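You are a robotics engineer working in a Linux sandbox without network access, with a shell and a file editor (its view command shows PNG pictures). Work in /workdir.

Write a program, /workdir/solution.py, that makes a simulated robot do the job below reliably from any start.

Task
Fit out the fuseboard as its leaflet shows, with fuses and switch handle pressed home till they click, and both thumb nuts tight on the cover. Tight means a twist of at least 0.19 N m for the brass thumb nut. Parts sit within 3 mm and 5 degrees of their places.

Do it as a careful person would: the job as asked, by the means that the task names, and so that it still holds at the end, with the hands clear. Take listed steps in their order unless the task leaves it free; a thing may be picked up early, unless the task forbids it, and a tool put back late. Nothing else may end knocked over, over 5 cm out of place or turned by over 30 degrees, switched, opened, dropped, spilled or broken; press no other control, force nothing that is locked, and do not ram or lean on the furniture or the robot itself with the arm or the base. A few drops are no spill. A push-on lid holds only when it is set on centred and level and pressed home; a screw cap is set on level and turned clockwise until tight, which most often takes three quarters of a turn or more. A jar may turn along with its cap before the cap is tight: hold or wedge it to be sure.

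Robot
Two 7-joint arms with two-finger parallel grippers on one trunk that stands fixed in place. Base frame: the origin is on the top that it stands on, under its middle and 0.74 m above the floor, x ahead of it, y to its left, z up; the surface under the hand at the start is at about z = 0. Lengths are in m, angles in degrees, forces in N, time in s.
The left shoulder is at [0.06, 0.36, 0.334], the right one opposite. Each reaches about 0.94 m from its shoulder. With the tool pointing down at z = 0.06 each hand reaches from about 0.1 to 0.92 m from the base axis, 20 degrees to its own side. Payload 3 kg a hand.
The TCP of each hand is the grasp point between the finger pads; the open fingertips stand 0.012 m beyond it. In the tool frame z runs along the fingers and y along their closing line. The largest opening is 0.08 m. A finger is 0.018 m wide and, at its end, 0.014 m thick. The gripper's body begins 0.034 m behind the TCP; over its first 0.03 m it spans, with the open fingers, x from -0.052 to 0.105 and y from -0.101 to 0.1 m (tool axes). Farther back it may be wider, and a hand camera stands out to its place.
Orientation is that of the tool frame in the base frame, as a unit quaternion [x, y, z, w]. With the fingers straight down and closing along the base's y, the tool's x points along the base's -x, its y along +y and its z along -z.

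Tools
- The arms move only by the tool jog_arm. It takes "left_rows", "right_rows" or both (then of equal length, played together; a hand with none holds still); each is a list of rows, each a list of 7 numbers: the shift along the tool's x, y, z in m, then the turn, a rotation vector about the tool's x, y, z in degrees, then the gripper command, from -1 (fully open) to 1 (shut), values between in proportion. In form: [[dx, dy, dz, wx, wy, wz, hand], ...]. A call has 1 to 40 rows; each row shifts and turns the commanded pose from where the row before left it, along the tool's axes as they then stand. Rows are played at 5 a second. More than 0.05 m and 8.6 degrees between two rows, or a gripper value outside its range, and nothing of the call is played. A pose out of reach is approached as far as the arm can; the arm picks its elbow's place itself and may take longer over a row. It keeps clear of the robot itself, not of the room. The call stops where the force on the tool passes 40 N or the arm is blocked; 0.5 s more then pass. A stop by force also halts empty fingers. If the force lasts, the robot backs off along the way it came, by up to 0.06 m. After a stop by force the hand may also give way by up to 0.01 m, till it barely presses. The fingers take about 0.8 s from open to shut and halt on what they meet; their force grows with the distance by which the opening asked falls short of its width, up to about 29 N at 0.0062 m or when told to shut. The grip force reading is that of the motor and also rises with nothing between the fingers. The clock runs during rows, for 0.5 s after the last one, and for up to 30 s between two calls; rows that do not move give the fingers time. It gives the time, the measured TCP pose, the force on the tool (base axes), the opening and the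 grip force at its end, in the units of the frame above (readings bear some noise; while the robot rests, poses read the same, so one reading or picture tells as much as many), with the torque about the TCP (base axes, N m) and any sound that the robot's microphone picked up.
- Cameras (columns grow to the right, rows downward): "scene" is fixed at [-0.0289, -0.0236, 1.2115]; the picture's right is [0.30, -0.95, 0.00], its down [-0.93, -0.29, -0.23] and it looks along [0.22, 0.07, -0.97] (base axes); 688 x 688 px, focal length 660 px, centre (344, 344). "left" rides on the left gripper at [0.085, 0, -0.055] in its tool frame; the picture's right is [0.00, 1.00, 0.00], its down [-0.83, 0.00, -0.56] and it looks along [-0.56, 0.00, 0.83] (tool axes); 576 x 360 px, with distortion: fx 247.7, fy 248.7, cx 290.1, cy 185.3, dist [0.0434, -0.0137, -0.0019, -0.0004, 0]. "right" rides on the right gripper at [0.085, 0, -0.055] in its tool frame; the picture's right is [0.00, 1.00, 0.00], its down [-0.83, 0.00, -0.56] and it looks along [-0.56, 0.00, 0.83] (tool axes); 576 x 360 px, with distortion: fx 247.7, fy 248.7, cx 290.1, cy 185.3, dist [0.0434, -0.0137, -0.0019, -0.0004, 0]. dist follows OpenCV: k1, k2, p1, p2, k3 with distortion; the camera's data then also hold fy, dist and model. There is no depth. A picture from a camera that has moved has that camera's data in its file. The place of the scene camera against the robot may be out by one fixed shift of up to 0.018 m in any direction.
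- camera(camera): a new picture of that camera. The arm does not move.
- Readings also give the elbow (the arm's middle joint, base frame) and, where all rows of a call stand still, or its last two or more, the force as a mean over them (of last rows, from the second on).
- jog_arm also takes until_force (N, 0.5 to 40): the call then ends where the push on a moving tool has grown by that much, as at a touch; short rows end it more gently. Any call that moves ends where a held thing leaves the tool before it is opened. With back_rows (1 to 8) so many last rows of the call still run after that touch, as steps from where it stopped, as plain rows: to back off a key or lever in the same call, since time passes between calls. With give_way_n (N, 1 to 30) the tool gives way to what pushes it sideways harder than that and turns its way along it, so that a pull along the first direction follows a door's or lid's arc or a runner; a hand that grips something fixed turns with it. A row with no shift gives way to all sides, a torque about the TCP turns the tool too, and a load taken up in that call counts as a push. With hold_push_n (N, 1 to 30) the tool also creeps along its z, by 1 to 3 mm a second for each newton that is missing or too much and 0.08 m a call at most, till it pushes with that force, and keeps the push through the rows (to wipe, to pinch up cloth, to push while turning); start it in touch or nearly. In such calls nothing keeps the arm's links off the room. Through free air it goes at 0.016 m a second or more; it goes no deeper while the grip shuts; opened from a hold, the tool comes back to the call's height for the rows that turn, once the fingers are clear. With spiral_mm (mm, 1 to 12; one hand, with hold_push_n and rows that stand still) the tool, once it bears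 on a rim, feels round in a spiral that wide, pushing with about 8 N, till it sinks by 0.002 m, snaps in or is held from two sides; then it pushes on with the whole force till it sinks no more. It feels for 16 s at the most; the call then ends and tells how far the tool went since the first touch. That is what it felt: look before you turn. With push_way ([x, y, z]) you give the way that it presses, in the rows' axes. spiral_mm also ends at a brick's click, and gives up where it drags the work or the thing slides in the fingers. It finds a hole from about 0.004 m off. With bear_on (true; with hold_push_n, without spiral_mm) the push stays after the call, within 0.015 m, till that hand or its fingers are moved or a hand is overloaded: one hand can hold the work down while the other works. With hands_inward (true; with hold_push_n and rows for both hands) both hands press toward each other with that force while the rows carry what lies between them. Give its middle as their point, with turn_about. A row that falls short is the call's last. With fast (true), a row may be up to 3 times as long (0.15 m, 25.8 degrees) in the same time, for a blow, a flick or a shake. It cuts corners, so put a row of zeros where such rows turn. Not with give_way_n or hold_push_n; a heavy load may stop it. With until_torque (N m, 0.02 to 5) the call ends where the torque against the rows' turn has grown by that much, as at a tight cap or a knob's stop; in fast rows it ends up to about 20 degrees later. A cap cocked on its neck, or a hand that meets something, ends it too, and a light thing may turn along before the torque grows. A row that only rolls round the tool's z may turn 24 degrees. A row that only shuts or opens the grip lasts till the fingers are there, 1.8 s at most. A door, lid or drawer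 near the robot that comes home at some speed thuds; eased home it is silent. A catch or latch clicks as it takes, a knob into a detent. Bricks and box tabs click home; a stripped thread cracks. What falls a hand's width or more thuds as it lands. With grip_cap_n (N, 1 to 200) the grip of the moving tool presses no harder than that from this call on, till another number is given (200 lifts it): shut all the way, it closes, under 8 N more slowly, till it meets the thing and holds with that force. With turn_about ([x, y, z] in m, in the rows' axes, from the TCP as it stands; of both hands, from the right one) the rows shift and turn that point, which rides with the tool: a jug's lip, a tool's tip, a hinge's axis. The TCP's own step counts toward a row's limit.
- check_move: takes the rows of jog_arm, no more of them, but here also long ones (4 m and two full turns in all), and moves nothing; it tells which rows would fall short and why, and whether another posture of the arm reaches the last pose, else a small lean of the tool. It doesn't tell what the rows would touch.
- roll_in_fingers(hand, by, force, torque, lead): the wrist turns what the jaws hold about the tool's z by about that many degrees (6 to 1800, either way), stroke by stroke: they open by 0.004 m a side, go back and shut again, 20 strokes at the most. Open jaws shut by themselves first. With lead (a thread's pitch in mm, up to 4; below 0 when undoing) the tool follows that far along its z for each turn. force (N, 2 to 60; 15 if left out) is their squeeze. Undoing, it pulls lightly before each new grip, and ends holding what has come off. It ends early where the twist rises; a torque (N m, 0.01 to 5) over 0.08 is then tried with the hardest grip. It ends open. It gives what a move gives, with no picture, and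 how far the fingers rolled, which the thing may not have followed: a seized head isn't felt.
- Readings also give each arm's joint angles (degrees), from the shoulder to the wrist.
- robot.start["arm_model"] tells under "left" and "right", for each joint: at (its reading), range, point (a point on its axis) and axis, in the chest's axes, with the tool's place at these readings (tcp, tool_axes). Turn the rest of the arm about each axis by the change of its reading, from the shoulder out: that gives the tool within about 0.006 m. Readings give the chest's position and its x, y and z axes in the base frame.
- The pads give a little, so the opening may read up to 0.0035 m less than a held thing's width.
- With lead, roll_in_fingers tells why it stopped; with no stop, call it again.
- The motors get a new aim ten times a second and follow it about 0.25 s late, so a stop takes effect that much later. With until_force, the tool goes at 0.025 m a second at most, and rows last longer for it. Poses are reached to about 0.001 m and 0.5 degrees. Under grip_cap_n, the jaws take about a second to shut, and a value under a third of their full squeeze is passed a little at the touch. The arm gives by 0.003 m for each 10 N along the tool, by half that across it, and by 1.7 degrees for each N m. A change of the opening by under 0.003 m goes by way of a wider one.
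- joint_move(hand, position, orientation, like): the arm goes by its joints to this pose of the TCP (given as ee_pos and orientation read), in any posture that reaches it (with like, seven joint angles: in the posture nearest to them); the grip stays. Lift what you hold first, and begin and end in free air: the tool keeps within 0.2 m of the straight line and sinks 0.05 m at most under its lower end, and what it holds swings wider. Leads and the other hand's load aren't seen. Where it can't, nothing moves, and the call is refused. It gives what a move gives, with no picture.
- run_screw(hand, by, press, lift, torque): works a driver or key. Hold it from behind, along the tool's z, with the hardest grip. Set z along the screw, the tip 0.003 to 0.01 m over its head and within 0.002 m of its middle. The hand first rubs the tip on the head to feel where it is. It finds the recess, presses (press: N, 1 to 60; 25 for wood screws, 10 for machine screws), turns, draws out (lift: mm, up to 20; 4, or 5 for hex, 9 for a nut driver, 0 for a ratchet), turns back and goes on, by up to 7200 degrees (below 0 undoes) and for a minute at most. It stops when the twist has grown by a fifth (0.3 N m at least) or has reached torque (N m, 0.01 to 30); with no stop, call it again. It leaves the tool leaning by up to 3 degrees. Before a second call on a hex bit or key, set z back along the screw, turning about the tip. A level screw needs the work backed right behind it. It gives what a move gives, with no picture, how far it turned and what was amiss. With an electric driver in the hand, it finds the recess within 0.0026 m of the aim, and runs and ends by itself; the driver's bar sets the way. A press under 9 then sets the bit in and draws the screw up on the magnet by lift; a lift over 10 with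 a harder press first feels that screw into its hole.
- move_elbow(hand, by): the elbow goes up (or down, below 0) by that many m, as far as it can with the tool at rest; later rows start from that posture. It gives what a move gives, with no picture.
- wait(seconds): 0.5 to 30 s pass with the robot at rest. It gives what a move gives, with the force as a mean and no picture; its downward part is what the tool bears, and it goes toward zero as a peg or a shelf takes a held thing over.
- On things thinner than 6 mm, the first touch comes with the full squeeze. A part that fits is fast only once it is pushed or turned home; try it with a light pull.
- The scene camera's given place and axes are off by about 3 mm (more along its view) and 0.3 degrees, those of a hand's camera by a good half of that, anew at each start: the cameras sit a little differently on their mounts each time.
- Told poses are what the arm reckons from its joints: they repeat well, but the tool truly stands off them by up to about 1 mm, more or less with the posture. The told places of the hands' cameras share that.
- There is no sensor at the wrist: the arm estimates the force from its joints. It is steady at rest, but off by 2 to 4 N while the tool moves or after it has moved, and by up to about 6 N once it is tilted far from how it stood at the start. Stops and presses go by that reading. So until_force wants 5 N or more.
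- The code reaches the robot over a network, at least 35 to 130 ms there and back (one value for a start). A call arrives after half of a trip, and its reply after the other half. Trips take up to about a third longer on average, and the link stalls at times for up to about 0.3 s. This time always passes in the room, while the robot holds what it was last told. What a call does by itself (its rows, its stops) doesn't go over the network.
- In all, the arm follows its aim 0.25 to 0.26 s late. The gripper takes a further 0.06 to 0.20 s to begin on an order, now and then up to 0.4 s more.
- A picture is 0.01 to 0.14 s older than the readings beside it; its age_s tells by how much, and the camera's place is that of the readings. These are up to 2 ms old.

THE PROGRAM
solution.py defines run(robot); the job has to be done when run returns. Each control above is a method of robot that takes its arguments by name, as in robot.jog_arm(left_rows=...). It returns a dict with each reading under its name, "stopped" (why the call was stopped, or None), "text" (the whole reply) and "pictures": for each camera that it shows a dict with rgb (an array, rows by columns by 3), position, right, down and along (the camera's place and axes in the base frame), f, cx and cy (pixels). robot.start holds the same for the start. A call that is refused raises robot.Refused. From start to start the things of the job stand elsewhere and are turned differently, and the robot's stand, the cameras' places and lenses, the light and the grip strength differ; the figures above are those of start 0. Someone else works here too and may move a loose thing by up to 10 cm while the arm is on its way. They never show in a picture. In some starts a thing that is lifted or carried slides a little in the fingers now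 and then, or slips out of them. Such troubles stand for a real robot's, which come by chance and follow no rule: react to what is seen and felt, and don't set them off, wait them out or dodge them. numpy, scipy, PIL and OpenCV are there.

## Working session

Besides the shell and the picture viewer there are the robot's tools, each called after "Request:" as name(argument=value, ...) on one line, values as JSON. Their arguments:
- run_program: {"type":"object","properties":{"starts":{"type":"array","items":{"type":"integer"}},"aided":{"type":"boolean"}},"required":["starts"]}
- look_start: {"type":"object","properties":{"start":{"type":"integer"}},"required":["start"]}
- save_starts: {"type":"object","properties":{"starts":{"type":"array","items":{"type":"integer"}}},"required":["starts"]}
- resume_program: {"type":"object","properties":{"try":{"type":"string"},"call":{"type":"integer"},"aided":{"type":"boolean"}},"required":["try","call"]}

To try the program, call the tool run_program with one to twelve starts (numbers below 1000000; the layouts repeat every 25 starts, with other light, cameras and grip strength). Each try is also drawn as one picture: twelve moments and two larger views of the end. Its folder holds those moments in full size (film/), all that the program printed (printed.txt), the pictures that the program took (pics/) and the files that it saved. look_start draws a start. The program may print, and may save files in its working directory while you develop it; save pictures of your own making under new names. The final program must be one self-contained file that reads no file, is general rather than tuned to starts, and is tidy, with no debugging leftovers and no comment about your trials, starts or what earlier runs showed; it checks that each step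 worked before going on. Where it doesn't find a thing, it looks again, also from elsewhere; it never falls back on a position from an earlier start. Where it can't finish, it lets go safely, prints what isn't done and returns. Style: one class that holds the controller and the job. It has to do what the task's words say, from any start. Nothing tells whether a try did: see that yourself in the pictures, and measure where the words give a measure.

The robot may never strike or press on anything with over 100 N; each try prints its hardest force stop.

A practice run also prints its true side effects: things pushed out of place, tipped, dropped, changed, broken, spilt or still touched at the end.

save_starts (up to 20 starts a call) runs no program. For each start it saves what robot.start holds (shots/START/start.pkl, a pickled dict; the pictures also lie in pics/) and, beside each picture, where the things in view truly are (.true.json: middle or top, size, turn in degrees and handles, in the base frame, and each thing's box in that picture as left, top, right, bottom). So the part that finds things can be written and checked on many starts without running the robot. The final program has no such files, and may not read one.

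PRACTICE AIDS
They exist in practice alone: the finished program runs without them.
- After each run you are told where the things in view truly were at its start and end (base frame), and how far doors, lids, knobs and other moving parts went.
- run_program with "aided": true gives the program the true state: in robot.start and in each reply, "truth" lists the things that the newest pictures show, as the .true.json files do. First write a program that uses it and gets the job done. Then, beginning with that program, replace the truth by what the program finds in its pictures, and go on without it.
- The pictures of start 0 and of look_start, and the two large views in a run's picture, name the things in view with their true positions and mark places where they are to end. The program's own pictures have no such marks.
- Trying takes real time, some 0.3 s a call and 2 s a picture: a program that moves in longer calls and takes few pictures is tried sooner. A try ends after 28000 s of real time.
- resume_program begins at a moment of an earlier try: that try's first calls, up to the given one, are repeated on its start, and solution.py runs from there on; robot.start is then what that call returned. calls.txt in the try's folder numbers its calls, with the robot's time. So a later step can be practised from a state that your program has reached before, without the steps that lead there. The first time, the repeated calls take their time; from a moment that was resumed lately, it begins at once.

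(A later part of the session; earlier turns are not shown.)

Request:
run_program(starts=[66,69,71,72,51,53], aided=false)

```text
start 66: the program ran to its end; ended at 1105 s after 611 calls; force stops 2, the hardest at 40 N; side effects: none; picture: runs/028_start66/film.png
truly, at the start (base frame, m): spare fuseboard middle [0.34, -0.094, 0.06], turned -88.0 degrees; red fuse shield middle [0.501, -0.21, 0.008], turned -37.0 degrees; blue fuse shield middle [0.159, -0.523, 0.008], turned 61.0 degrees; white fuse shield middle [0.506, -0.363, 0.008], turned 26.0 degrees; green fuse shield middle [0.395, -0.45, 0.008], turned -62.0 degrees; white fuse shield middle [0.467, -0.288, 0.008], turned -18.0 degrees; yellow fuse shield middle [0.241, -0.37, 0.008], turned 56.0 degrees; clear fuse cover middle [0.499, 0.283, 0.033], turned 129.0 degrees; red fuse carrier middle [0.164, 0.239, 0.02], turned 100.0 degrees; green fuse carrier middle [0.469, 0.054, 0.02], turned -119.0 degrees; white fuse carrier middle [0.172, 0.112, 0.02], turned 33.0 degrees; yellow fuse carrier middle [0.427, 0.134, 0.02], turned 61.0 degrees; main switch handle middle [0.62, -0.383, 0.012], turned -151.0 degrees; brass thumb nut middle [0.358, -0.386, 0.007], turned 61.0 degrees; brass thumb nut middle [0.299, -0.513, 0.007], turned 26.0 degrees; fuseboard leaflet middle [0.66, -0.079, 0.133], turned -96.0 degrees
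truly, at the end (base frame, m): spare fuseboard middle [0.34, -0.093, 0.06], turned -88.0 degrees; red fuse shield middle [0.336, 0.016, 0.066], turned -88.0 degrees; blue fuse shield middle [0.336, -0.016, 0.066], turned -88.0 degrees; white fuse shield middle [0.341, -0.111, 0.066], turned 92.0 degrees; green fuse shield middle [0.339, -0.079, 0.066], turned 92.0 degrees; white fuse shield middle [0.338, -0.048, 0.066], turned 92.0 degrees; yellow fuse shield middle [0.341, -0.143, 0.066], turned 93.0 degrees; clear fuse cover middle [0.338, -0.065, 0.091], turned 92.0 degrees; red fuse carrier middle [0.335, 0.017, 0.083], turned 93.0 degrees; blue fuse carrier middle [0.337, -0.015, 0.083], turned 91.0 degrees; white fuse carrier middle [0.34, -0.111, 0.083], turned 92.0 degrees; green fuse carrier middle [0.339, -0.079, 0.083], turned -87.0 degrees; white fuse carrier middle [0.338, -0.047, 0.083], turned -88.0 degrees; yellow fuse carrier middle [0.342, -0.143, 0.083], turned 92.0 degrees; main switch handle middle [0.345, -0.223, 0.082], turned 92.0 degrees; brass thumb nut middle [0.343, -0.173, 0.115], turned 94.0 degrees
The green shield slipped out of the fingers.
The yellow shield slipped out of the fingers.
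The yellow shield slipped out of the fingers.
The fuseboard is fitted out.
calls 611 clock 1104.9 cpu 181

start 69: the program ran to its end; ended at 1134 s after 684 calls; force stops 0; side effects: none; picture: runs/028_start69/film.png
truly, at the start (base frame, m): spare fuseboard middle [0.335, -0.1, 0.06], turned -90.0 degrees; red fuse shield middle [0.311, -0.371, 0.008], turned 100.0 degrees; blue fuse shield middle [0.203, -0.464, 0.008], turned 66.0 degrees; white fuse shield middle [0.204, -0.286, 0.008], turned -70.0 degrees; green fuse shield middle [0.388, -0.333, 0.008], turned -147.0 degrees; white fuse shield middle [0.299, -0.453, 0.008], turned -43.0 degrees; yellow fuse shield middle [0.491, -0.229, 0.008], turned -70.0 degrees; clear fuse cover middle [0.509, 0.28, 0.033], turned 19.0 degrees; red fuse carrier middle [0.183, 0.033, 0.02], turned -94.0 degrees; blue fuse carrier middle [0.185, -0.072, 0.02], turned 53.0 degrees; white fuse carrier middle [0.504, 0.136, 0.02], turned 100.0 degrees; green fuse carrier middle [0.142, 0.159, 0.02], turned 65.0 degrees; white fuse carrier middle [0.378, 0.119, 0.02], turned -66.0 degrees; main switch handle middle [0.566, -0.328, 0.012], turned 48.0 degrees; brass thumb nut middle [0.52, -0.325, 0.007], turned -177.0 degrees; brass thumb nut middle [0.595, -0.459, 0.007], turned 90.0 degrees
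truly, at the end (base frame, m): spare fuseboard middle [0.334, -0.099, 0.06], turned -91.0 degrees; red fuse shield middle [0.335, 0.01, 0.066], turned 89.0 degrees; blue fuse shield middle [0.335, -0.022, 0.066], turned 90.0 degrees; white fuse shield middle [0.335, -0.118, 0.066], turned -91.0 degrees; green fuse shield middle [0.334, -0.086, 0.066], turned -90.0 degrees; white fuse shield middle [0.335, -0.053, 0.066], turned 90.0 degrees; yellow fuse shield middle [0.334, -0.15, 0.066], turned -90.0 degrees; clear fuse cover middle [0.335, -0.068, 0.09], turned 90.0 degrees; red fuse carrier middle [0.335, 0.011, 0.083], turned -90.0 degrees; blue fuse carrier middle [0.335, -0.021, 0.083], turned 88.0 degrees; white fuse carrier middle [0.335, -0.053, 0.083], turned 88.0 degrees; green fuse carrier middle [0.335, -0.085, 0.083], turned -90.0 degrees; white fuse carrier middle [0.334, -0.118, 0.083], turned -90.0 degrees; yellow fuse carrier middle [0.334, -0.149, 0.083], turned -91.0 degrees; main switch handle middle [0.333, -0.229, 0.082], turned 89.0 degrees; brass thumb nut middle [0.336, 0.041, 0.115], turned -178.0 degrees
The green carrier slipped out of the fingers.
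The green carrier slipped out of the fingers.
The fuseboard is fitted out.
calls 684 clock 1134.2 cpu 158

start 71: the program ran to its end; ended at 267 s after 165 calls; force stops 0; side effects: none; picture: runs/028_start71/film.png
truly, at the start (base frame, m): spare fuseboard middle [0.237, 0.087, 0.06], turned -115.0 degrees; red fuse shield middle [0.241, -0.32, 0.008], turned 27.0 degrees; blue fuse shield middle [0.479, -0.084, 0.008], turned -86.0 degrees; white fuse shield middle [0.519, -0.244, 0.008], turned -177.0 degrees; green fuse shield middle [0.258, -0.197, 0.008], turned -19.0 degrees; white fuse shield middle [0.311, -0.295, 0.008], turned 108.0 degrees; yellow fuse shield middle [0.439, 0.056, 0.008], turned -145.0 degrees; clear fuse cover middle [0.404, 0.445, 0.033], turned -85.0 degrees; red fuse carrier middle [0.5, 0.11, 0.02], turned 16.0 degrees; blue fuse carrier middle [0.426, 0.27, 0.02], turned 52.0 degrees; white fuse carrier middle [0.147, 0.509, 0.02], turned 100.0 degrees; green fuse carrier middle [0.494, 0.408, 0.02], turned 157.0 degrees; white fuse carrier middle [0.436, 0.195, 0.02], turned 139.0 degrees; yellow fuse carrier middle [0.216, 0.381, 0.011], turned -30.0 degrees; main switch handle middle [0.403, -0.348, 0.012], turned -74.0 degrees; brass thumb nut middle [0.651, -0.09, 0.007], turned -140.0 degrees
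truly, at the end (base frame, m): spare fuseboard middle [0.237, 0.087, 0.06], turned -115.0 degrees; blue fuse shield middle [0.27, 0.158, 0.066], turned -115.0 degrees; white fuse shield middle [0.256, 0.129, 0.066], turned -115.0 degrees; green fuse shield middle [0.243, 0.099, 0.066], turned -115.0 degrees; white fuse shield middle [0.229, 0.07, 0.066], turned 65.0 degrees; yellow fuse shield middle [0.439, 0.056, 0.008], turned -145.0 degrees; clear fuse cover middle [0.404, 0.445, 0.033], turned -85.0 degrees; red fuse carrier middle [0.5, 0.11, 0.02], turned 16.0 degrees; blue fuse carrier middle [0.426, 0.27, 0.02], turned 52.0 degrees; green fuse carrier middle [0.494, 0.408, 0.02], turned 157.0 degrees; white fuse carrier middle [0.436, 0.195, 0.02], turned 139.0 degrees; main switch handle middle [0.403, -0.348, 0.012], turned -74.0 degrees; brass thumb nut middle [0.651, -0.09, 0.007], turned -140.0 degrees; brass thumb nut middle [0.328, -0.176, 0.007], turned -146.0 degrees; white pizza box lid flap middle [0.29, -0.852, 0.002], turned to 0.0 degrees (shut 90.0, open 0.0); white pizza box left lid wing middle [0.182, -0.962, 0.002], turned to 0.0 degrees (shut 90.0, open 0.0)
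truly, parts that move: white pizza box lid flap turns from 90 (shut) to 0 (open) degrees: 0 at the start, 0 to 0 on the way, 0 at the end; white pizza box left lid wing turns from 90 (shut) to 0 (open) degrees: 0 at the start, 0 to 0 on the way, 0 at the end
Held up: the left arm can't get out of the way
Held up: the left arm can't get out of the way
Not done: the shield of way 6, the carrier of way 1, the carrier of way 2, the carrier of way 3, the carrier of way 4, the carrier of way 5, the carrier of way 6, the switch handle, the cover, the first thumb nut, the second thumb nut.
calls 165 clock 266.8 cpu 87

start 72: the program ran to its end; ended at 1057 s after 629 calls; force stops 0; side effects: none; picture: runs/028_start72/film.png
truly, at the start (base frame, m): spare fuseboard middle [0.275, -0.203, 0.06], turned 101.0 degrees; red fuse shield middle [0.172, -0.465, 0.008], turned -168.0 degrees; blue fuse shield middle [0.392, -0.656, 0.008], turned -95.0 degrees; white fuse shield middle [0.277, -0.541, 0.008], turned 176.0 degrees; green fuse shield middle [0.322, -0.444, 0.008], turned 161.0 degrees; white fuse shield middle [0.503, -0.431, 0.008], turned 68.0 degrees; yellow fuse shield middle [0.489, -0.293, 0.008], turned -74.0 degrees; clear fuse cover middle [0.402, 0.127, 0.033], turned -90.0 degrees; red fuse carrier middle [0.078, 0.072, 0.02], turned 152.0 degrees; blue fuse carrier middle [0.527, 0.152, 0.02], turned -23.0 degrees; white fuse carrier middle [0.169, 0.229, 0.02], turned 85.0 degrees; green fuse carrier middle [0.196, 0.034, 0.02], turned 165.0 degrees; white fuse carrier middle [0.443, -0.037, 0.02], turned 87.0 degrees; yellow fuse carrier middle [0.254, 0.347, 0.02], turned 1.0 degrees; main switch handle middle [0.53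, -0.15, 0.012], turned 98.0 degrees; brass thumb nut middle [0.469, -0.199, 0.007], turned 102.0 degrees
truly, at the end (base frame, m): spare fuseboard middle [0.276, -0.2, 0.06], turned 101.0 degrees; red fuse shield middle [0.296, -0.308, 0.066], turned 101.0 degrees; blue fuse shield middle [0.29, -0.277, 0.066], turned -79.0 degrees; white fuse shield middle [0.273, -0.183, 0.066], turned -79.0 degrees; green fuse shield middle [0.279, -0.214, 0.066], turned -80.0 degrees; white fuse shield middle [0.284, -0.245, 0.066], turned -79.0 degrees; yellow fuse shield middle [0.266, -0.152, 0.066], turned -79.0 degrees; clear fuse cover middle [0.281, -0.229, 0.09], turned -79.0 degrees; red fuse carrier middle [0.296, -0.308, 0.083], turned 101.0 degrees; blue fuse carrier middle [0.29, -0.277, 0.083], turned -79.0 degrees; white fuse carrier middle [0.272, -0.183, 0.083], turned -80.0 degrees; green fuse carrier middle [0.278, -0.214, 0.083], turned 101.0 degrees; white fuse carrier middle [0.284, -0.246, 0.083], turned 101.0 degrees; yellow fuse carrier middle [0.266, -0.151, 0.083], turned 100.0 degrees; main switch handle middle [0.252, -0.073, 0.082], turned -79.0 degrees; brass thumb nut middle [0.261, -0.122, 0.115], turned 20.0 degrees
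The fuseboard is fitted out.
calls 619 clock 1057.0 cpu 184

start 51: the program ran to its end; ended at 1842 s after 926 calls; force stops 0; side effects: none; picture: runs/028_start51/film.png
truly, at the start (base frame, m): spare fuseboard middle [0.285, 0.0, 0.06], turned -90.0 degrees; red fuse shield middle [0.363, -0.428, 0.008], turned 132.0 degrees; white fuse shield middle [0.536, -0.351, 0.008], turned -178.0 degrees; green fuse shield middle [0.278, -0.329, 0.008], turned -156.0 degrees; white fuse shield middle [0.501, -0.084, 0.008], turned -58.0 degrees; yellow fuse shield middle [0.45, -0.157, 0.008], turned 155.0 degrees; clear fuse cover middle [0.449, 0.097, 0.033], turned -111.0 degrees; blue fuse carrier middle [0.483, 0.291, 0.02], turned -56.0 degrees; white fuse carrier middle [0.086, 0.119, 0.02], turned -91.0 degrees; green fuse carrier middle [0.427, 0.478, 0.02], turned 79.0 degrees; white fuse carrier middle [0.362, 0.38, 0.02], turned -159.0 degrees; main switch handle middle [0.485, -0.221, 0.012], turned -166.0 degrees; brass thumb nut middle [0.276, -0.425, 0.007], turned 99.0 degrees; brass thumb nut middle [0.217, -0.241, 0.007], turned 166.0 degrees; fuseboard leaflet middle [0.644, 0.0, 0.133], turned -90.0 degrees
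truly, at the end (base frame, m): spare fuseboard middle [0.288, 0.006, 0.06], turned -93.0 degrees; green fuse shield middle [0.29, 0.021, 0.066], turned -93.0 degrees; white fuse shield middle [0.288, -0.011, 0.066], turned 87.0 degrees; yellow fuse shield middle [0.286, -0.043, 0.066], turned 87.0 degrees; clear fuse cover middle [0.29, 0.036, 0.09], turned -93.0 degrees; red fuse carrier middle [0.294, 0.116, 0.083], turned -93.0 degrees; blue fuse carrier middle [0.292, 0.084, 0.083], turned -92.0 degrees; white fuse carrier middle [0.288, -0.012, 0.083], turned 86.0 degrees; green fuse carrier middle [0.289, 0.02, 0.083], turned 86.0 degrees; white fuse carrier middle [0.291, 0.052, 0.083], turned -93.0 degrees; yellow fuse carrier middle [0.286, -0.044, 0.083], turned 86.0 degrees; main switch handle middle [0.281, -0.124, 0.082], turned 87.0 degrees; brass thumb nut middle [0.284, -0.074, 0.115], turned 66.0 degrees; brass thumb nut middle [0.296, 0.146, 0.115], turned 124.0 degrees; white pizza box lid flap middle [0.24, -0.952, 0.002], turned to 0.0 degrees (shut 90.0, open 0.0); white pizza box left lid wing middle [0.132, -1.062, 0.002], turned to 0.0 degrees (shut 90.0, open 0.0)
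truly, parts that move: white pizza box lid flap turns from 90 (shut) to 0 (open) degrees: 0 at the start, 0 to 0 on the way, 0 at the end; white pizza box left lid wing turns from 90 (shut) to 0 (open) degrees: 0 at the start, 0 to 0 on the way, 0 at the end
Not done: the first thumb nut.
calls 920 clock 1841.7 cpu 153

start 53: the program ran to its end; ended at 1095 s after 618 calls; force stops 0; side effects: none; picture: runs/028_start53/film.png
truly, at the start (base frame, m): spare fuseboard middle [0.283, -0.01, 0.06], turned -113.0 degrees; red fuse shield middle [0.34, -0.447, 0.008], turned -19.0 degrees; blue fuse shield middle [0.291, -0.263, 0.008], turned 106.0 degrees; white fuse shield middle [0.469, -0.452, 0.008], turned -118.0 degrees; green fuse shield middle [0.207, -0.308, 0.008], turned -52.0 degrees; white fuse shield middle [0.386, -0.29, 0.008], turned -85.0 degrees; yellow fuse shield middle [0.484, -0.345, 0.008], turned -94.0 degrees; clear fuse cover middle [0.378, 0.33, 0.033], turned -88.0 degrees; red fuse carrier middle [0.498, 0.154, 0.02], turned -110.0 degrees; blue fuse carrier middle [0.199, 0.319, 0.02], turned -155.0 degrees; white fuse carrier middle [0.51, 0.447, 0.02], turned 127.0 degrees; white fuse carrier middle [0.468, 0.092, 0.02], turned -110.0 degrees; yellow fuse carrier middle [0.177, 0.239, 0.02], turned -88.0 degrees; main switch handle middle [0.382, -0.385, 0.012], turned 52.0 degrees; brass thumb nut middle [0.464, -0.068, 0.007], turned -144.0 degrees; brass thumb nut middle [0.471, -0.021, 0.007], turned 90.0 degrees
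truly, at the end (base frame, m): spare fuseboard middle [0.283, -0.008, 0.06], turned -113.0 degrees; green fuse shield middle [0.288, 0.005, 0.066], turned -113.0 degrees; white fuse shield middle [0.275, -0.025, 0.066], turned -113.0 degrees; yellow fuse shield middle [0.262, -0.053, 0.066], turned -113.0 degrees; clear fuse cover middle [0.295, 0.02, 0.09], turned -113.0 degrees; white fuse carrier middle [0.301, 0.035, 0.083], turned 67.0 degrees; green fuse carrier middle [0.288, 0.005, 0.083], turned 67.0 degrees; white fuse carrier middle [0.276, -0.024, 0.083], turned -113.0 degrees; yellow fuse carrier middle [0.263, -0.053, 0.083], turned 67.0 degrees; main switch handle middle [0.231, -0.127, 0.082], turned 67.0 degrees; brass thumb nut middle [0.251, -0.081, 0.115], turned -173.0 degrees; white pizza box lid flap middle [0.29, -0.952, 0.002], turned to 0.0 degrees (shut 90.0, open 0.0); white pizza box left lid wing middle [0.182, -1.062, 0.002], turned to 0.0 degrees (shut 90.0, open 0.0); white pizza box lid middle [0.29, -1.065, 0.002], turned to 0.0 degrees (shut 90.0, open 0.0)
truly, parts that move: white pizza box lid flap turns from 90 (shut) to 0 (open) degrees: 0 at the start, 0 to 0 on the way, 0 at the end; white pizza box left lid wing turns from 90 (shut) to 0 (open) degrees: 0 at the start, 0 to 0 on the way, 0 at the end; white pizza box lid turns from 90 (shut) to 0 (open) degrees: 0 at the start, 0 to 0 on the way, 0 at the end
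The red shield slipped out of the fingers.
The green shield slipped out of the fingers.
The green shield slipped out of the fingers.
The fuseboard is fitted out.
calls 618 clock 1095.2 cpu 116
```

```bash
cd /workdir && cat dev/sum.py | head -50; tail -32 runs/028_start71/log.txt | cut -c1-230
```

```text
"""sum.py RUN [from to]: condensed log"""
import sys,re,glob
d=glob.glob('/workdir/runs/'+sys.argv[1]+'*')[0] if '_' not in sys.argv[1] else '/workdir/runs/'+sys.argv[1]
n=t=0; lo,hi=(int(sys.argv[2]),int(sys.argv[3])) if len(sys.argv)>3 else (0,10**9); full=len(sys.argv)>4
cur=''; 
for l in open(d+'/log.txt'):
    s=l.strip(); m=re.match(r'#(\d+)(?: t(\d+))?',s)
    if m: n=int(m[1]); t=int(m[2] or t)
    if not lo<=n<=hi: continue
    if full:
        if not s.startswith(('> measure','> plan','> way_to')) and 'camera' not in s: print(s[:int(sys.argv[4])].replace('jog_a ','').replace(', ',' '))
        continue
    if s.startswith('> install'): print(cur); cur='#%d t%d %s:'%(n,t,s[10:])
    elif s.startswith('> tighten'): cur+=' TIGHTEN'
    elif s.startswith('< plan_next_move <') : m=re.search(r'plan (\w)\w+ (c\S+) pick\((\S+) (\S+) \S+ \S+ l([\d.]+)',s); cur+=' %s%.0f'%(m[1],180-float(m[5]))+'DETOUR'*('DETOUR' in s)
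    elif s.startswith('> feel_for'): cur+=' sp'
    elif s.startswith('< feels_tight'): cur+=' T'+'+-'['False' in s]
    elif s.startswith('> free_nuts'): print(cur); cur='#%d t%d free_nuts:'%(n,t)
    elif s.startswith('< reach_for_nut'): cur+=' '+s.split()[2][1]+s.split(']')[0].split()[-1]
    elif s.startswith('< tighten False'): cur+=' NOTTIGHT'
    elif s.startswith('< measure_load'): cur+=' h'+re.search(r'score (\S+)',s)[1][1:]
    elif s.startswith('< measure_board'): cur+=' b'+re.search(r'score (\S+)',s)[1][1:]
    elif s.startswith('< is_seated'): cur+=' s'+re.search(r' (-?\d\.\d\d)>',s)[1][1:]+('' if 'True' in s[:20] else ' NOTSEATED#%d'%n)
    elif s.startswith('<') and re.match(r'< \w+ (False|None)',s) and s.split()[1] not in('put_aside','search','tighten','stand_clear','find_board_again','feel_for_seat','free_nuts','survey'): cur+=' %s-FAIL#%d'%(s.split()[1],n)
    elif s.startswith(('> search','> put_aside','> find_board','> set_down')): cur+=' %s#%d'%(s.split()[1].upper(),n)
    elif s.startswith('REFUSED'): cur+='~'
    elif s.startswith('LOOKROUND'): cur+=' LOOKROUND#%d'%n
    elif s.startswith('TRAVEL'): cur+=' NOTRAVEL#%d'%n
    elif 'HEARD' in s: cur+=' <%s>'%s.split('HEARD')[1].strip()[:30]
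    elif 'STOP' in s and 'uf' not in s and 'it sank' not in s and 'torque grew' not in s: cur+=' STOP#%d(%s)'%(n,s.split('STOP')[1][:40])
    elif 'LOST' in s and t>100: cur+=' LOST#%d(%s)'%(n,' '.join(s.split()[1:3])[1:])
    elif 'NEW' in s and t>100: cur+=' NEW#%d(%s)'%(n,' '.join(s.split()[1:3])[1:])
    elif s.startswith('#') and ' check ' in s: cur+=' CHECK#%d'%n
    elif s.startswith('Traceback'): cur+=' TRACEBACK'
if not full: print(cur); print('#%d t%d'%(n,t))
      > measure_board <ns>
      < measure_board (236.5 86.3 -0.6 y-114.9 l0.2)  score 0.59
    < is_seated True  <white shield (228.9 70.1 58.5 y65.1 l0.0) 0.95>
    #161 t262 jog_a l 3  (228.5 71.5 185.7 y65.1 l179.9) F [-0.3, -3.4, -0.5] Tz 0.12 w63.6 g0
  < insert True  
< install <white shield (228.9 70.1 58.5 y65.1 l0.0) 0.95> 2.0s 
CHECKPOINT 161
> install shield 50
  > plan_next_move [<yellow shield (438.4 55.9 0.5 y35.3 l0.0) 0.76>] (50.0 0.0 58.5 y0.0 l0.0)
  < plan_next_move <plan right c1.7 pick(438.4 55.9 19.0 y-144.7 l180.0) hold(-0.0 -0.0 18.5 y180.0 l180.0) open 63.2 to(215.4 41.1 58.5 y65.1 l0.0)>  
  > fetch <yellow shield (438.4 55.9 0.5 y35.3 l0.0) 0.76> <plan right c1.7 pick(438.4 55.9 19.0 y-144.7 l180.0) hold(-0.0 -0.0 18.5 y180.0 l180.0) open 63.2 to(215.4 41.1 58.5 y65.1 l0.0)>
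    TRAVEL FAILED left [-81. -25.   0. 140.   0.  65. -45.] from [-74.  33. 126. 165. -40.  44. -27.]
    TRAVEL FAILED left [-81. -25.   0. 140.   0.  65. -45.] from [-74.  33. 126. 165. -40.  44. -27.]
> stand_clear
  #162 t263 jog_a l 1  (228.5 71.3 185.6 y65.1 l179.7) F [-1.1, -1.4, -0.5] Tz 0.11 w75.6 g0
  #163 t264 jog_a r 1  (138.8 -770.5 270.6 y151.9 l144.4) F [-0.9, 0.9, -0.3] Tz -0.01 w75.7 g0
  TRAVEL FAILED left [-81. -25.   0. 140.   0.  65. -45.] from [-74.  33. 126. 164. -40.  44. -27.]
  TRAVEL FAILED left [-81. -25.   0. 140.   0.  65. -45.] from [-74.  33. 126. 164. -40.  44. -27.]
< stand_clear None  
CHECKPOINT 163
> install shield 50
  > plan_next_move [<yellow shield (438.4 55.9 0.5 y35.3 l0.0) 0.76>] (50.0 0.0 58.5 y0.0 l0.0)
  < plan_next_move <plan right c1.7 pick(438.4 55.9 19.0 y-144.7 l180.0) hold(-0.0 -0.0 18.5 y180.0 l180.0) open 63.2 to(215.4 41.1 58.5 y65.1 l0.0)>  
  > fetch <yellow shield (438.4 55.9 0.5 y35.3 l0.0) 0.76> <plan right c1.7 pick(438.4 55.9 19.0 y-144.7 l180.0) hold(-0.0 -0.0 18.5 y180.0 l180.0) open 63.2 to(215.4 41.1 58.5 y65.1 l0.0)>
    TRAVEL FAILED left [-81. -25.   0. 140.   0.  65. -45.] from [-74.  33. 126. 164. -40.  44. -27.]
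    TRAVEL FAILED left [-81. -25.   0. 140.   0.  65. -45.] from [-74.  33. 126. 164. -40.  44. -27.]
> stand_clear
  #164 t266 jog_a l 1  (228.5 71.3 185.6 y65.1 l179.7) F [-2.4, -1.9, 0.9] Tz 0.14 w79.6 g0
  #165 t267 jog_a r 1  (138.8 -770.5 270.5 y151.9 l144.4) F [-0.7, 1.1, -0.4] Tz 0.0 w79.8 g0
  TRAVEL FAILED left [-81. -25.   0. 140.   0.  65. -45.] from [-74.  33. 126. 164. -40.  44. -27.]
  TRAVEL FAILED left [-81. -25.   0. 140.   0.  65. -45.] from [-74.  33. 126. 164. -40.  44. -27.]
< stand_clear None  
```

```bash
cd /workdir && grep -n "STOP" runs/028_start66/log.txt | grep -v "changed by as\|torque grew\|sank" | cut -c1-260; echo; grep -n "feels_tight\|> tighten\|< tighten\|reach_for_nut" runs/028_start51/log.txt | cut -c1-150 | awk '{k=$2" "$3" "$4; if(k==p){c++}else{if(c)print "   ..x"c; c=0; print}; p=k}' | grep -v "> feels" | uniq -f1 -c | head -40
```

```text
302:    #147 t264 jog_a r 6  (396.0 -452.2 47.0 y117.5 l169.9) F [-1.4, -1.7, 1.1] Tz 0.0 w0.0 g17 STOP stopped in row 2 (right hand): the held thing left the tool; the commanded pose is now the measured one
463:        #220 t365 joint l   (264.3 -334.7 185.1 y-124.2 l152.0) F [-2.7, -2.2, -2.2] Tz 0.21 w0.0 g11 [75, 34, -5, 97, 42, 40, 96] off228 STOP stopped (left hand): the held thing left the tool; the commanded pose is now the measured one
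506:    #246 t413 jog_a l 6  (291.4 -305.6 175.0 y-124.6 l179.6) F [-0.7, 0.1, -2.4] Tz 0.0 w0.0 g12 STOP stopped in row 6 (left hand): the held thing left the tool; the commanded pose is now the measured one
932:        #452 t722 jog_a r 3  (345.2 -221.7 88.9 y92.6 l170.6) F [-1.1, -1.1, 3.8] Tz 0.23 w15.6 g22 STOP stopped in row 3 (right hand): the force on the tool passed its limit at 40 N (the readings are from after the
934:      #453 t724 jog_a r 3  (344.9 -221.7 88.5 y92.6 l170.5) F [-1.5, -1.3, 3.7] Tz 0.23 w15.6 g22 STOP stopped in row 3 (right hand): the force on the tool passed its limit at 40 N (the readings are from after the HEARD snap

      1 1047:> tighten <brass nut (285.0 140.3 114.3 y-0.1 l0.0) 0.71>
      1 1048:  > reach_for_nut <brass nut (285.0 140.3 114.3 y-0.1 l0.0) 0.71>
      1 1054:  < reach_for_nut [right, <way (285.0 140.3 124.5 y-60.0 l180.0)>, 108]  
      8 1083:  < feels_tight False  
      1 1122:< tighten False 1.1s 
      1 1124:> tighten <brass nut (284.0 139.8 114.3 y0.1 l0.0) 0.71>
      1 1125:  > reach_for_nut <brass nut (284.0 139.8 114.3 y0.1 l0.0) 0.71>
      1 1128:  < reach_for_nut [right, <way (284.0 139.8 124.5 y-60.0 l180.0)>, 108]  
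      8 1157:  < feels_tight False  
      1 1196:< tighten False 1.0s 
      1 1198:> tighten <brass nut (284.9 140.5 114.3 y-0.1 l0.0) 0.71>
      1 1199:  > reach_for_nut <brass nut (284.9 140.5 114.3 y-0.1 l0.0) 0.71>
      1 1202:  < reach_for_nut [right, <way (284.9 140.5 124.5 y-60.0 l180.0)>, 108]  
      8 1231:  < feels_tight False  
      1 1270:< tighten False 1.1s 
      1 1356:> tighten <brass nut (285.3 -76.3 114.3 y-1.4 l0.0) 0.83>
      1 1357:  > reach_for_nut <brass nut (285.3 -76.3 114.3 y-1.4 l0.0) 0.83>
      1 1359:  < reach_for_nut [left, <way (285.3 -76.3 124.5 y60.0 l180.0)>, 108]  
      1 1388:  < feels_tight False  
      2 1393:  < feels_tight True  
      1 1402:< tighten True  
      1 1410:> tighten <brass nut (290.6 143.6 114.3 y-1.4 l0.0) 0.71>
      1 1411:  > reach_for_nut <brass nut (290.6 143.6 114.3 y-1.4 l0.0) 0.71>
      1 1415:  < reach_for_nut [right, <way (290.6 143.6 124.5 y-60.0 l180.0)>, 108]  
      5 1444:  < feels_tight False  
      1 1469:  < feels_tight True  
      2 1474:  < feels_tight False  
      1 1483:< tighten False  
      1 1485:> tighten <brass nut (289.6 142.8 114.3 y-1.3 l0.0) 0.71>
      1 1486:  > reach_for_nut <brass nut (289.6 142.8 114.3 y-1.3 l0.0) 0.71>
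      1 1489:  < reach_for_nut [right, <way (289.6 142.8 124.5 y-60.0 l180.0)>, 108]  
      8 1518:  < feels_tight False  
      1 1557:< tighten False  
      1 1559:> tighten <brass nut (290.6 144.2 114.3 y-1.8 l0.0) 0.71>
      1 1560:  > reach_for_nut <brass nut (290.6 144.2 114.3 y-1.8 l0.0) 0.71>
      1 1563:  < reach_for_nut [right, <way (290.6 144.2 124.5 y-60.0 l180.0)>, 108]  
      8 1592:  < feels_tight False  
      1 1631:< tighten False  
```

```bash
cd /workdir && sed -n 1040,1122p runs/028_start51/log.txt | grep -v "feels_tight\|measure_b\|camera" | sed -E 's/jog_a //; s/, / /g; s/^ +//' | cut -c1-125 | awk 'NR<14 || NR>30'; echo ...; sed -n 1455,1483p runs/028_start51/log.txt | grep -v "feels_tight" | sed -E 's/jog_a //; s/, / /g; s/^ +//' | cut -c1-150
```

```text
< is_seated True  <brass nut (285.0 140.3 114.3 y-0.1 l0.0) 0.71>
#509 t761 l 2  (284.8 140.4 184.5 y30.1 l179.9) F [1.0 -2.3 0.9] Tz -0.04 w36.3 g0
< insert True  
< install <brass nut (285.0 140.3 114.3 y-0.1 l0.0) 0.71> 5.9s 
CHECKPOINT 509
> tighten <brass nut (285.0 140.3 114.3 y-0.1 l0.0) 0.71>
> reach_for_nut <brass nut (285.0 140.3 114.3 y-0.1 l0.0) 0.71>
#510 t766 joint l   (398.8 559.1 258.2 y128.8 l155.5) F [1.7 -1.7 0.7] Tz 0.11 w36.3 g0 [-26 -12 3 142 -20 67 -61] off1
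#511 t769 joint l   (138.8 800.2 276.8 y-151.0 l146.7) F [0.9 -1.1 4.2] Tz 0.07 w36.3 g0 [-132 10 51 117 2 89 -47] off7
#512 t770 r 1  (138.7 -795.6 278.6 y150.7 l146.7) F [-0.5 -2.0 1.7] Tz -0.18 w33.8 g0
#513 t775 joint r   (468.8 -409.7 360.6 y-136.8 l179.8) F [0.6 -1.3 1.6] Tz -0.13 w33.8 g0 [-6 -25 -1 140 0 65 -50] off1
#514 t778 joint r   (284.8 140.3 185.0 y-59.9 l179.9) F [0.7 0.4 2.5] Tz -0.06 w33.8 g0 [60 12 6 127 -2 41 -53] off5
< reach_for_nut [right <way (285.0 140.3 124.5 y-60.0 l180.0)> 108]  
#534 t834 r 12  (285.6 139.8 124.0 y-168.6 l179.7) F [3.9 3.3 2.0] Tz -0.24 w23.6 g23
#535 t838 r 13  (284.1 140.4 124.5 y48.0 l180.0) F [1.3 0.0 2.2] Tz -0.29 w33.8 g0
#536 t841 r 12  (284.8 139.7 123.9 y-168.1 l179.8) F [1.8 -0.9 1.7] Tz -0.19 w23.6 g23
#537 t844 r 13  (283.7 140.1 124.8 y48.2 l180.0) F [1.0 0.4 3.0] Tz -0.22 w33.8 g0
#538 t848 r 12  (285.7 139.8 124.2 y-168.3 l179.8) F [3.3 -1.8 2.2] Tz -0.3 w23.6 g23
#539 t851 r 13  (284.5 140.0 124.3 y48.2 l179.7) F [0.8 2.4 2.0] Tz -0.17 w33.8 g0
#540 t853 r 5  (285.0 139.8 124.2 y24.2 l179.9) F [2.0 -1.5 1.9] Tz -0.08 w23.9 g23
#541 t855 r 11  (284.0 139.7 124.8 y-168.2 l180.0) F [0.9 0.6 1.9] Tz -0.12 w24.2 g23
#542 t859 r 13  (284.1 139.8 124.1 y48.0 l179.9) F [-0.1 0.7 3.3] Tz -0.13 w34.1 g0
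#543 t861 r 5  (284.7 139.7 124.2 y23.9 l179.9) F [2.6 -1.0 2.8] Tz -0.01 w23.9 g23
#544 t864 r 11  (284.1 139.7 124.9 y-167.7 l179.9) F [-0.4 -0.1 3.0] Tz -0.22 w24.2 g23
#545 t867 r 13  (283.8 140.0 124.6 y48.1 l179.7) F [-0.6 -1.1 2.0] Tz -0.2 w34.1 g0
#546 t869 r 5  (284.8 139.3 124.4 y24.1 l179.8) F [1.7 -1.6 1.5] Tz -0.13 w23.9 g22
#547 t872 r 11  (284.5 139.6 125.0 y-167.8 l179.8) F [1.6 -4.1 4.5] Tz -0.22 w23.9 g23
#548 t875 r 13  (284.4 139.7 124.4 y48.1 l179.9) F [0.1 2.2 2.0] Tz -0.14 w34.1 g0
#549 t877 r 5  (284.8 139.5 124.2 y23.9 l179.7) F [1.3 -2.1 4.1] Tz -0.08 w23.9 g23
#550 t880 r 11  (284.3 139.7 125.1 y-167.8 l179.8) F [1.9 0.2 2.6] Tz -0.06 w23.9 g23
#551 t884 r 13  (284.1 140.0 124.5 y48.1 l179.9) F [0.5 1.0 0.5] Tz -0.19 w34.1 g0
#552 t886 r 5  (284.2 139.7 124.4 y23.9 l179.8) F [1.8 0.4 1.3] Tz -0.13 w23.9 g23
#553 t888 r 11  (284.0 140.0 124.9 y-167.8 l179.8) F [1.3 -0.7 3.6] Tz 0.01 w23.9 g23
#554 t892 r 13  (284.3 139.9 124.5 y48.0 l180.0) F [0.3 0.7 2.0] Tz -0.13 w34.1 g0
#555 t894 r 5  (284.6 140.0 124.3 y24.1 l179.8) F [2.9 -2.2 3.7] Tz -0.21 w23.9 g23
#556 t897 r 11  (284.0 140.1 125.1 y-167.8 l179.7) F [-1.3 0.4 3.8] Tz -0.17 w23.9 g23
#557 t900 r 13  (284.5 139.9 124.6 y48.1 l180.0) F [1.5 -1.3 3.1] Tz 0.0 w33.8 g0
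#558 t902 r 5  (284.0 139.6 124.5 y24.0 l179.9) F [0.0 0.1 3.9] Tz -0.03 w23.9 g23
#559 t905 r 11  (283.2 140.1 124.8 y-167.8 l180.0) F [-1.8 -1.8 3.4] Tz 0.04 w23.9 g22
#560 t908 r 13  (283.7 140.1 124.7 y48.0 l179.7) F [0.6 -0.1 2.3] Tz -0.17 w33.8 g0
#561 t911 r 5  (284.3 139.9 124.7 y24.2 l179.8) F [0.4 0.1 3.5] Tz -0.33 w23.9 g23
#562 t913 r 11  (283.5 140.3 125.3 y-167.8 l179.8) F [1.4 0.1 3.7] Tz -0.18 w23.9 g23
#563 t916 r 8  (284.1 139.9 124.4 y-60.0 l179.8) F [-0.9 1.7 1.5] Tz 0.03 w33.8 g0
#564 t917 r 4  (285.3 140.1 185.4 y-60.1 l179.8) F [-0.4 -0.3 1.5] Tz -0.28 w33.8 g0
< tighten False 1.1s 
...
#795 t1514 r 11  (289.1 144.3 124.7 y-168.6 l179.8) F [-2.5 2.0 3.5] Tz -0.27 w23.9 g23
#796 t1518 r 13  (289.8 142.8 124.7 y47.6 l179.9) F [-1.0 -0.4 2.4] Tz -0.18 w33.8 g0
#797 t1520 r 5  (288.8 144.0 124.4 y23.9 l179.9) F [-3.3 2.2 2.0] Tz -0.13 w24.2 g23
#798 t1523 r 11  (289.6 144.1 124.9 y-168.9 l179.8) F [0.0 8.1 3.4] Tz -0.27 w23.9 g24
#799 t1527 r 13  (289.7 143.1 124.7 y47.6 l180.0) F [-0.9 0.0 3.2] Tz -0.13 w33.8 g0
#800 t1529 r 5  (288.8 143.7 124.9 y23.7 l179.9) F [-1.9 4.5 1.2] Tz -0.02 w24.2 g23
#801 t1532 r 11  (288.7 143.9 125.0 y-168.5 l179.7) F [-4.0 3.4 2.5] Tz -0.15 w23.9 g23
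#802 t1535 r 13  (289.5 142.9 124.7 y47.5 l180.0) F [-0.2 0.3 0.8] Tz -0.1 w33.8 g0
#803 t1537 r 5  (289.5 143.8 125.0 y35.5 l180.0) F [-0.7 0.7 3.5] Tz -0.11 w23.9 g23 STOP stopped in row 5 (right hand): the torque grew by the amount
#804 t1540 r 12  (288.9 144.0 124.6 y-168.2 l179.9) F [-2.9 3.1 2.4] Tz -0.37 w23.9 g23
#805 t1543 r 12  (289.2 143.6 124.4 y47.9 l179.9) F [-1.0 -1.4 1.7] Tz -0.16 w33.8 g0
#806 t1545 r 5  (289.1 143.7 124.4 y24.1 l179.8) F [-1.4 0.9 3.2] Tz 0.0 w24.2 g23
#807 t1548 r 12  (288.8 143.9 124.6 y-168.0 l180.0) F [-0.3 -0.4 2.4] Tz -0.08 w23.9 g23
#808 t1551 r 12  (288.9 143.6 124.5 y48.4 l180.0) F [-0.7 0.0 3.3] Tz 0.0 w33.8 g0
#809 t1553 r 5  (288.8 143.5 124.4 y24.6 l179.9) F [-0.2 2.2 1.9] Tz -0.13 w24.2 g23
#810 t1556 r 12  (289.1 144.1 124.8 y-168.3 l180.0) F [-2.0 1.1 2.8] Tz -0.26 w23.9 g23
#811 t1558 r 8  (289.6 143.5 124.5 y-60.3 l180.0) F [-0.2 0.0 3.7] Tz -0.05 w33.8 g0
#812 t1559 r 3  (290.1 142.8 184.7 y-60.4 l179.9) F [-0.6 -0.6 2.7] Tz -0.22 w33.8 g0
< tighten False  
```

```bash
cd /workdir && sed -n 918,940p runs/028_start66/log.txt | sed -E 's/jog_a //; s/, / /g; s/^ +//' | cut -c1-170; for s in 66 69 72 53; do python dev/sum.py 028_start$s | grep -a "TIGHTEN" | sed -E 's/ [hb]-?[0-9]?\.[0-9]+//g; s/ <snap>/!/g' | cut -c1-200; done
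```

```text
#447 camera right
< measure_load <ns>  hold (2.2 -0.0 22.1 y179.9 l170.2) score 0.78 
> measure_board <ns>
< measure_board (339.1 -93.4 -0.4 y-87.7 l0.2)  score 0.63
#448 t717 r 5  (345.1 -221.0 111.2 y92.0 l169.9) F [0.0 -1.8 2.3] Tz 0.06 w15.6 g21
> measure_load right
#449 camera right
< measure_load <ns>  hold (2.2 -0.0 22.1 y179.9 l170.2) score 0.67 
> measure_board <ns>
< measure_board (338.3 -92.5 -0.2 y-87.2 l0.4)  score 0.57
#450 t718 r 1  (345.8 -220.5 104.4 y92.5 l170.6) F [-0.1 -1.3 1.1] Tz 0.04 w15.6 g21
> press_home right (345.0 -221.2 91.8 y92.7 l170.5) True
#451 t720 r 5 uf7 (345.7 -221.3 100.4 y92.5 l170.5) F [-1.4 -1.6 2.6] Tz 0.08 w15.6 g22 STOP stopped in row 4 (right hand): the force on the tool changed by as much as wa
> feel_for_seat right 18
#452 t722 r 3  (345.2 -221.7 88.9 y92.6 l170.6) F [-1.1 -1.1 3.8] Tz 0.23 w15.6 g22 STOP stopped in row 3 (right hand): the force on the tool passed its limit at 40 N (th
< feel_for_seat None  
#453 t724 r 3  (344.9 -221.7 88.5 y92.6 l170.5) F [-1.5 -1.3 3.7] Tz 0.23 w15.6 g22 STOP stopped in row 3 (right hand): the force on the tool passed its limit at 40 N (th
< press_home True  
#454 t724 r 1  (344.9 -221.7 88.5 y92.6 l170.5) F [-0.8 -1.2 2.7] Tz 0.23 w15.6 g22
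#455 t725 r 1  (345.0 -221.6 88.5 y92.6 l170.5) F [1.3 -0.6 1.4] Tz 0.2 w27.7 g0
#456 t727 r 4  (345.2 -221.2 133.5 y92.6 l170.6) F [0.9 -1.5 1.3] Tz 0.08 w27.7 g0
> is_seated right <orange handle None 0.67> (130.0 0.0 70.5 y0.0 l0.0)
#457 camera right
#483 t793 nut -140: r10 s.69 TIGHTEN r108 T- T+ T+
#543 t942 nut 80: l10 s.90 TIGHTEN l108 T- T+ T+
#557 t846 nut -140: r0 s.66 TIGHTEN r108 T- T+ T+
#617 t975 nut 80: r0 s.56 TIGHTEN l108 T- T+ T+
#494 t763 nut -140: r20 s.78 TIGHTEN~~~ l108 T+ T+
#558 t927 nut 80: l0 s.61 TIGHTEN l108 T+ T+
#491 t806 nut -140: r0 s.68 TIGHTEN r108 T- T+ T+
#551 t942 nut 80: l0 s.93 TIGHTEN l108 T- T+ T+
```

```bash
cd /workdir && ls -t dev/ | head -20; for r in 024 025 026; do echo == $r; sed -n '/^def experiment/,/^BLOB/p' runs/${r}_start20/solution.py | cut -c1-200 | grep -v ^BLOB | head -30; head -c 1800 runs/${r}_start20/printed.txt; done
```

```text
sum.py
tail.py
x_tw.py
x_like.py
lib.py
x_mast.py
x_self.py
x_roll.py
x_fun.py
x_nut.py
x_arm.py
data.py
e6.py
e5.py
e4.py
e3.py
kin0.py
measure.py
e2.py
geo.py
== 024
def experiment(robot):
    hand = "left"; R = robot._r
    def jog(rows, **k): return R.jog_arm(**{hand + "_rows": rows}, **k)
    def yaw():
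        t = R.camera(camera=hand)["truth"]; p = np.array(_S.last[hand + "_ee_pos"])
        n = min([x for x in t if "nut" in x["name"]], key=lambda x: np.linalg.norm(p - x["centre"]))
        return n["yaw"], n["centre"][2]
    def torque(n): return np.array([R.wait(seconds=0.5)[hand + "_wrist_torque"][2] for _ in range(n)])
    def row(d, g): return [0, 0, 0, 0, 0, d, g]
    OPEN = 0.15
    L("start", yaw())
    for s in range(3):
        jog([row(0, 1)] * 6, grip_cap_n=5)
        for _ in range(3):
            r = jog([row(24, 1)] * 3); L("light", yaw(), r[hand + "_finger_force"], r[hand + "_width"])
        jog([row(0, OPEN)] + [row(-24, OPEN)] * 9, grip_cap_n=200)
    z = torque(16); L("zero", z.mean().round(3), z.std().round(3), yaw())
    r = jog([row(0, 1)] * 3); L("shut", r[hand + "_finger_force"], yaw())
    for s in range(22):
        r = jog([row(3, 1)]); t = torque(8)
        L("step", 3 * s + 3, yaw(), "T %.3f" % (t.mean() - z.mean()), "first %.2f" % (t[:3].mean() - z.mean()), r[hand + "_width"])
    jog([row(0, OPEN)] + [row(-22, OPEN)] * 3); z = torque(16); L("zero", z.mean().round(3), z.std().round(3), yaw())
    for s in range(3):
        jog([row(0, 1)] + [row(24, 1)] * 9); L("fast", yaw()); jog([row(0, OPEN)] + [row(-24, OPEN)] * 9); L("open", yaw())
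    for s in range(2):
        jog([row(0, 1)] + [row(3, 1)] * 36); L("slow", yaw()); jog([row(0, OPEN)] + [row(-21.6, OPEN)] * 5); L("open", yaw())
    for tq in (0.15, 0.19, 0.22):
        r = R.roll_in_fingers(hand=hand, by=60, force=60, torque=tq, lead=1.0); L("roll", tq, r["stopped"], r["fingers rolled"], yaw())
calls 0 clock 1051.8 cpu 2
== 025
def experiment(robot):
    hand = "left"; R = robot._r
    def jog(rows, **k): return R.jog_arm(**{hand + "_rows": rows}, **k)
    def yaw():
        t = R.camera(camera=hand)["truth"]; p = np.array(_S.last[hand + "_ee_pos"])
        n = min([x for x in t if "nut" in x["name"]], key=lambda x: np.linalg.norm(p - x["centre"]))
        return n["yaw"], n["centre"][2]
    def row(d, g, z=0, x=0): return [x, 0, z, 0, 0, d, g]
    def st(r): return r[hand + "_ee_pos"], r.get(hand + "_mean force"), r[hand + "_wrist_torque"][2], r[hand + "_width"], r["stopped"], r.get("heard")
    OPEN = 0.15
    back = lambda n=9: jog([row(0, OPEN)] + [row(-24, OPEN)] * n)
    jog([row(0, 1)] + [row(24, 1)] * 8); back(8); L("start", yaw())
    for s in range(2):
        jog([row(0, 1)] + [row(24, 1)] * 9); L("normal", yaw()); back()
    jog([row(0, 1)] * 2)
    for s in range(4):
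        L("pull", st(jog([row(0, 1, -0.0015)] + [row(0, 1)] * 3)))
    jog([row(0, OPEN)]); jog([row(0, OPEN, 0.006)]); L(yaw())
    for d in (72, 48, 25):
        try:
            for s in range(2):
                jog([row(0, 1)]); r = jog([row(d, 1)] * (216 // d), fast=True); L("fast", d, yaw(), st(r))
                jog([row(0, OPEN)] + [row(-(216 // d) * d / 9, OPEN)] * 9)
            break
        except R.Refused as e: L("refused", d, str(e)[:150])
    jog([row(0, OPEN, -0.014)]); jog([row(0, 0.7)]); L("above", st(jog([row(0, 0.7, 0.002)] * 3, until_force=6)))
    for push in (15, 30):
        r = jog([row(0, 0.7)] * 6 + [row(8, 0.7)] * 10, hold_push_n=push); L("top", push, yaw(), st(r))
    r = jog([row(0, 0.7, -0.012)]); L(st(r), yaw())
calls 0 clock 1051.8 cpu 1
== 026
def experiment(robot):
    hand = "left"; R = robot._r
    def jog(rows, **k): return R.jog_arm(**{hand + "_rows": rows}, **k)
    def yaw():
        t = R.camera(camera=hand)["truth"]; p = np.array(_S.last[hand + "_ee_pos"])
        n = min([x for x in t if "nut" in x["name"]], key=lambda x: np.linalg.norm(p - x["centre"]))
        return n["yaw"]
    def row(d, g, z=0, x=0): return [x, 0, z, 0, 0, d, g]
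    OPEN = 0.15; q0 = R.start[hand + "_joint angles"][6]
    def hd(r): return heading(frame(Rotation.from_quat(r[hand + "_orientation"]).as_matrix()))
    h0 = hd(R.start)
    def turned(r): return (h0 - hd(r) + 20) % 360 - 20
    def back(r):
        d = turned(r); n = int(abs(d) // 24) + 1
        return jog([row(0, OPEN)] + [row(round(-d / n, 1), OPEN)] * n)
    for s in range(4):
        r = jog([row(0, 1)] + [row(24, 1)] * 9); back(r)
    L("start", yaw())
    for g, ths in ((OPEN, (0.1, 0.15, 0.2, 0.25)), (1, (0.19, 0.25, 0.3, 0.35, 0.4, 0.45))):
        for th in ths:
            out = []
            for s in range(4):
                jog([row(0, g)] * 2); r = jog([row(6, g)] * 15, until_torque=th); out.append(round(turned(r)) if r["stopped"] else None); back(r)
            L("grip", g, "th", th, out, yaw())
    for tq in (0.19, 0.2, 0.21, 0.22, 0.24, 0.19, 0.19, 0.19):
        t0 = R.wait(seconds=0.5)["clock"]
        r = R.roll_in_fingers(hand=hand, by=40, force=60, torque=tq, lead=1.0); L("roll", tq, r["stopped"], r["fingers rolled"], r["strokes"], round(r["clock"] - t0, 1), yaw(), round(turned(r)), r[han
        r = back(r); jog([row(7, OPEN)]); h0 -= 7
calls 0 clock 1051.8 cpu 1
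```

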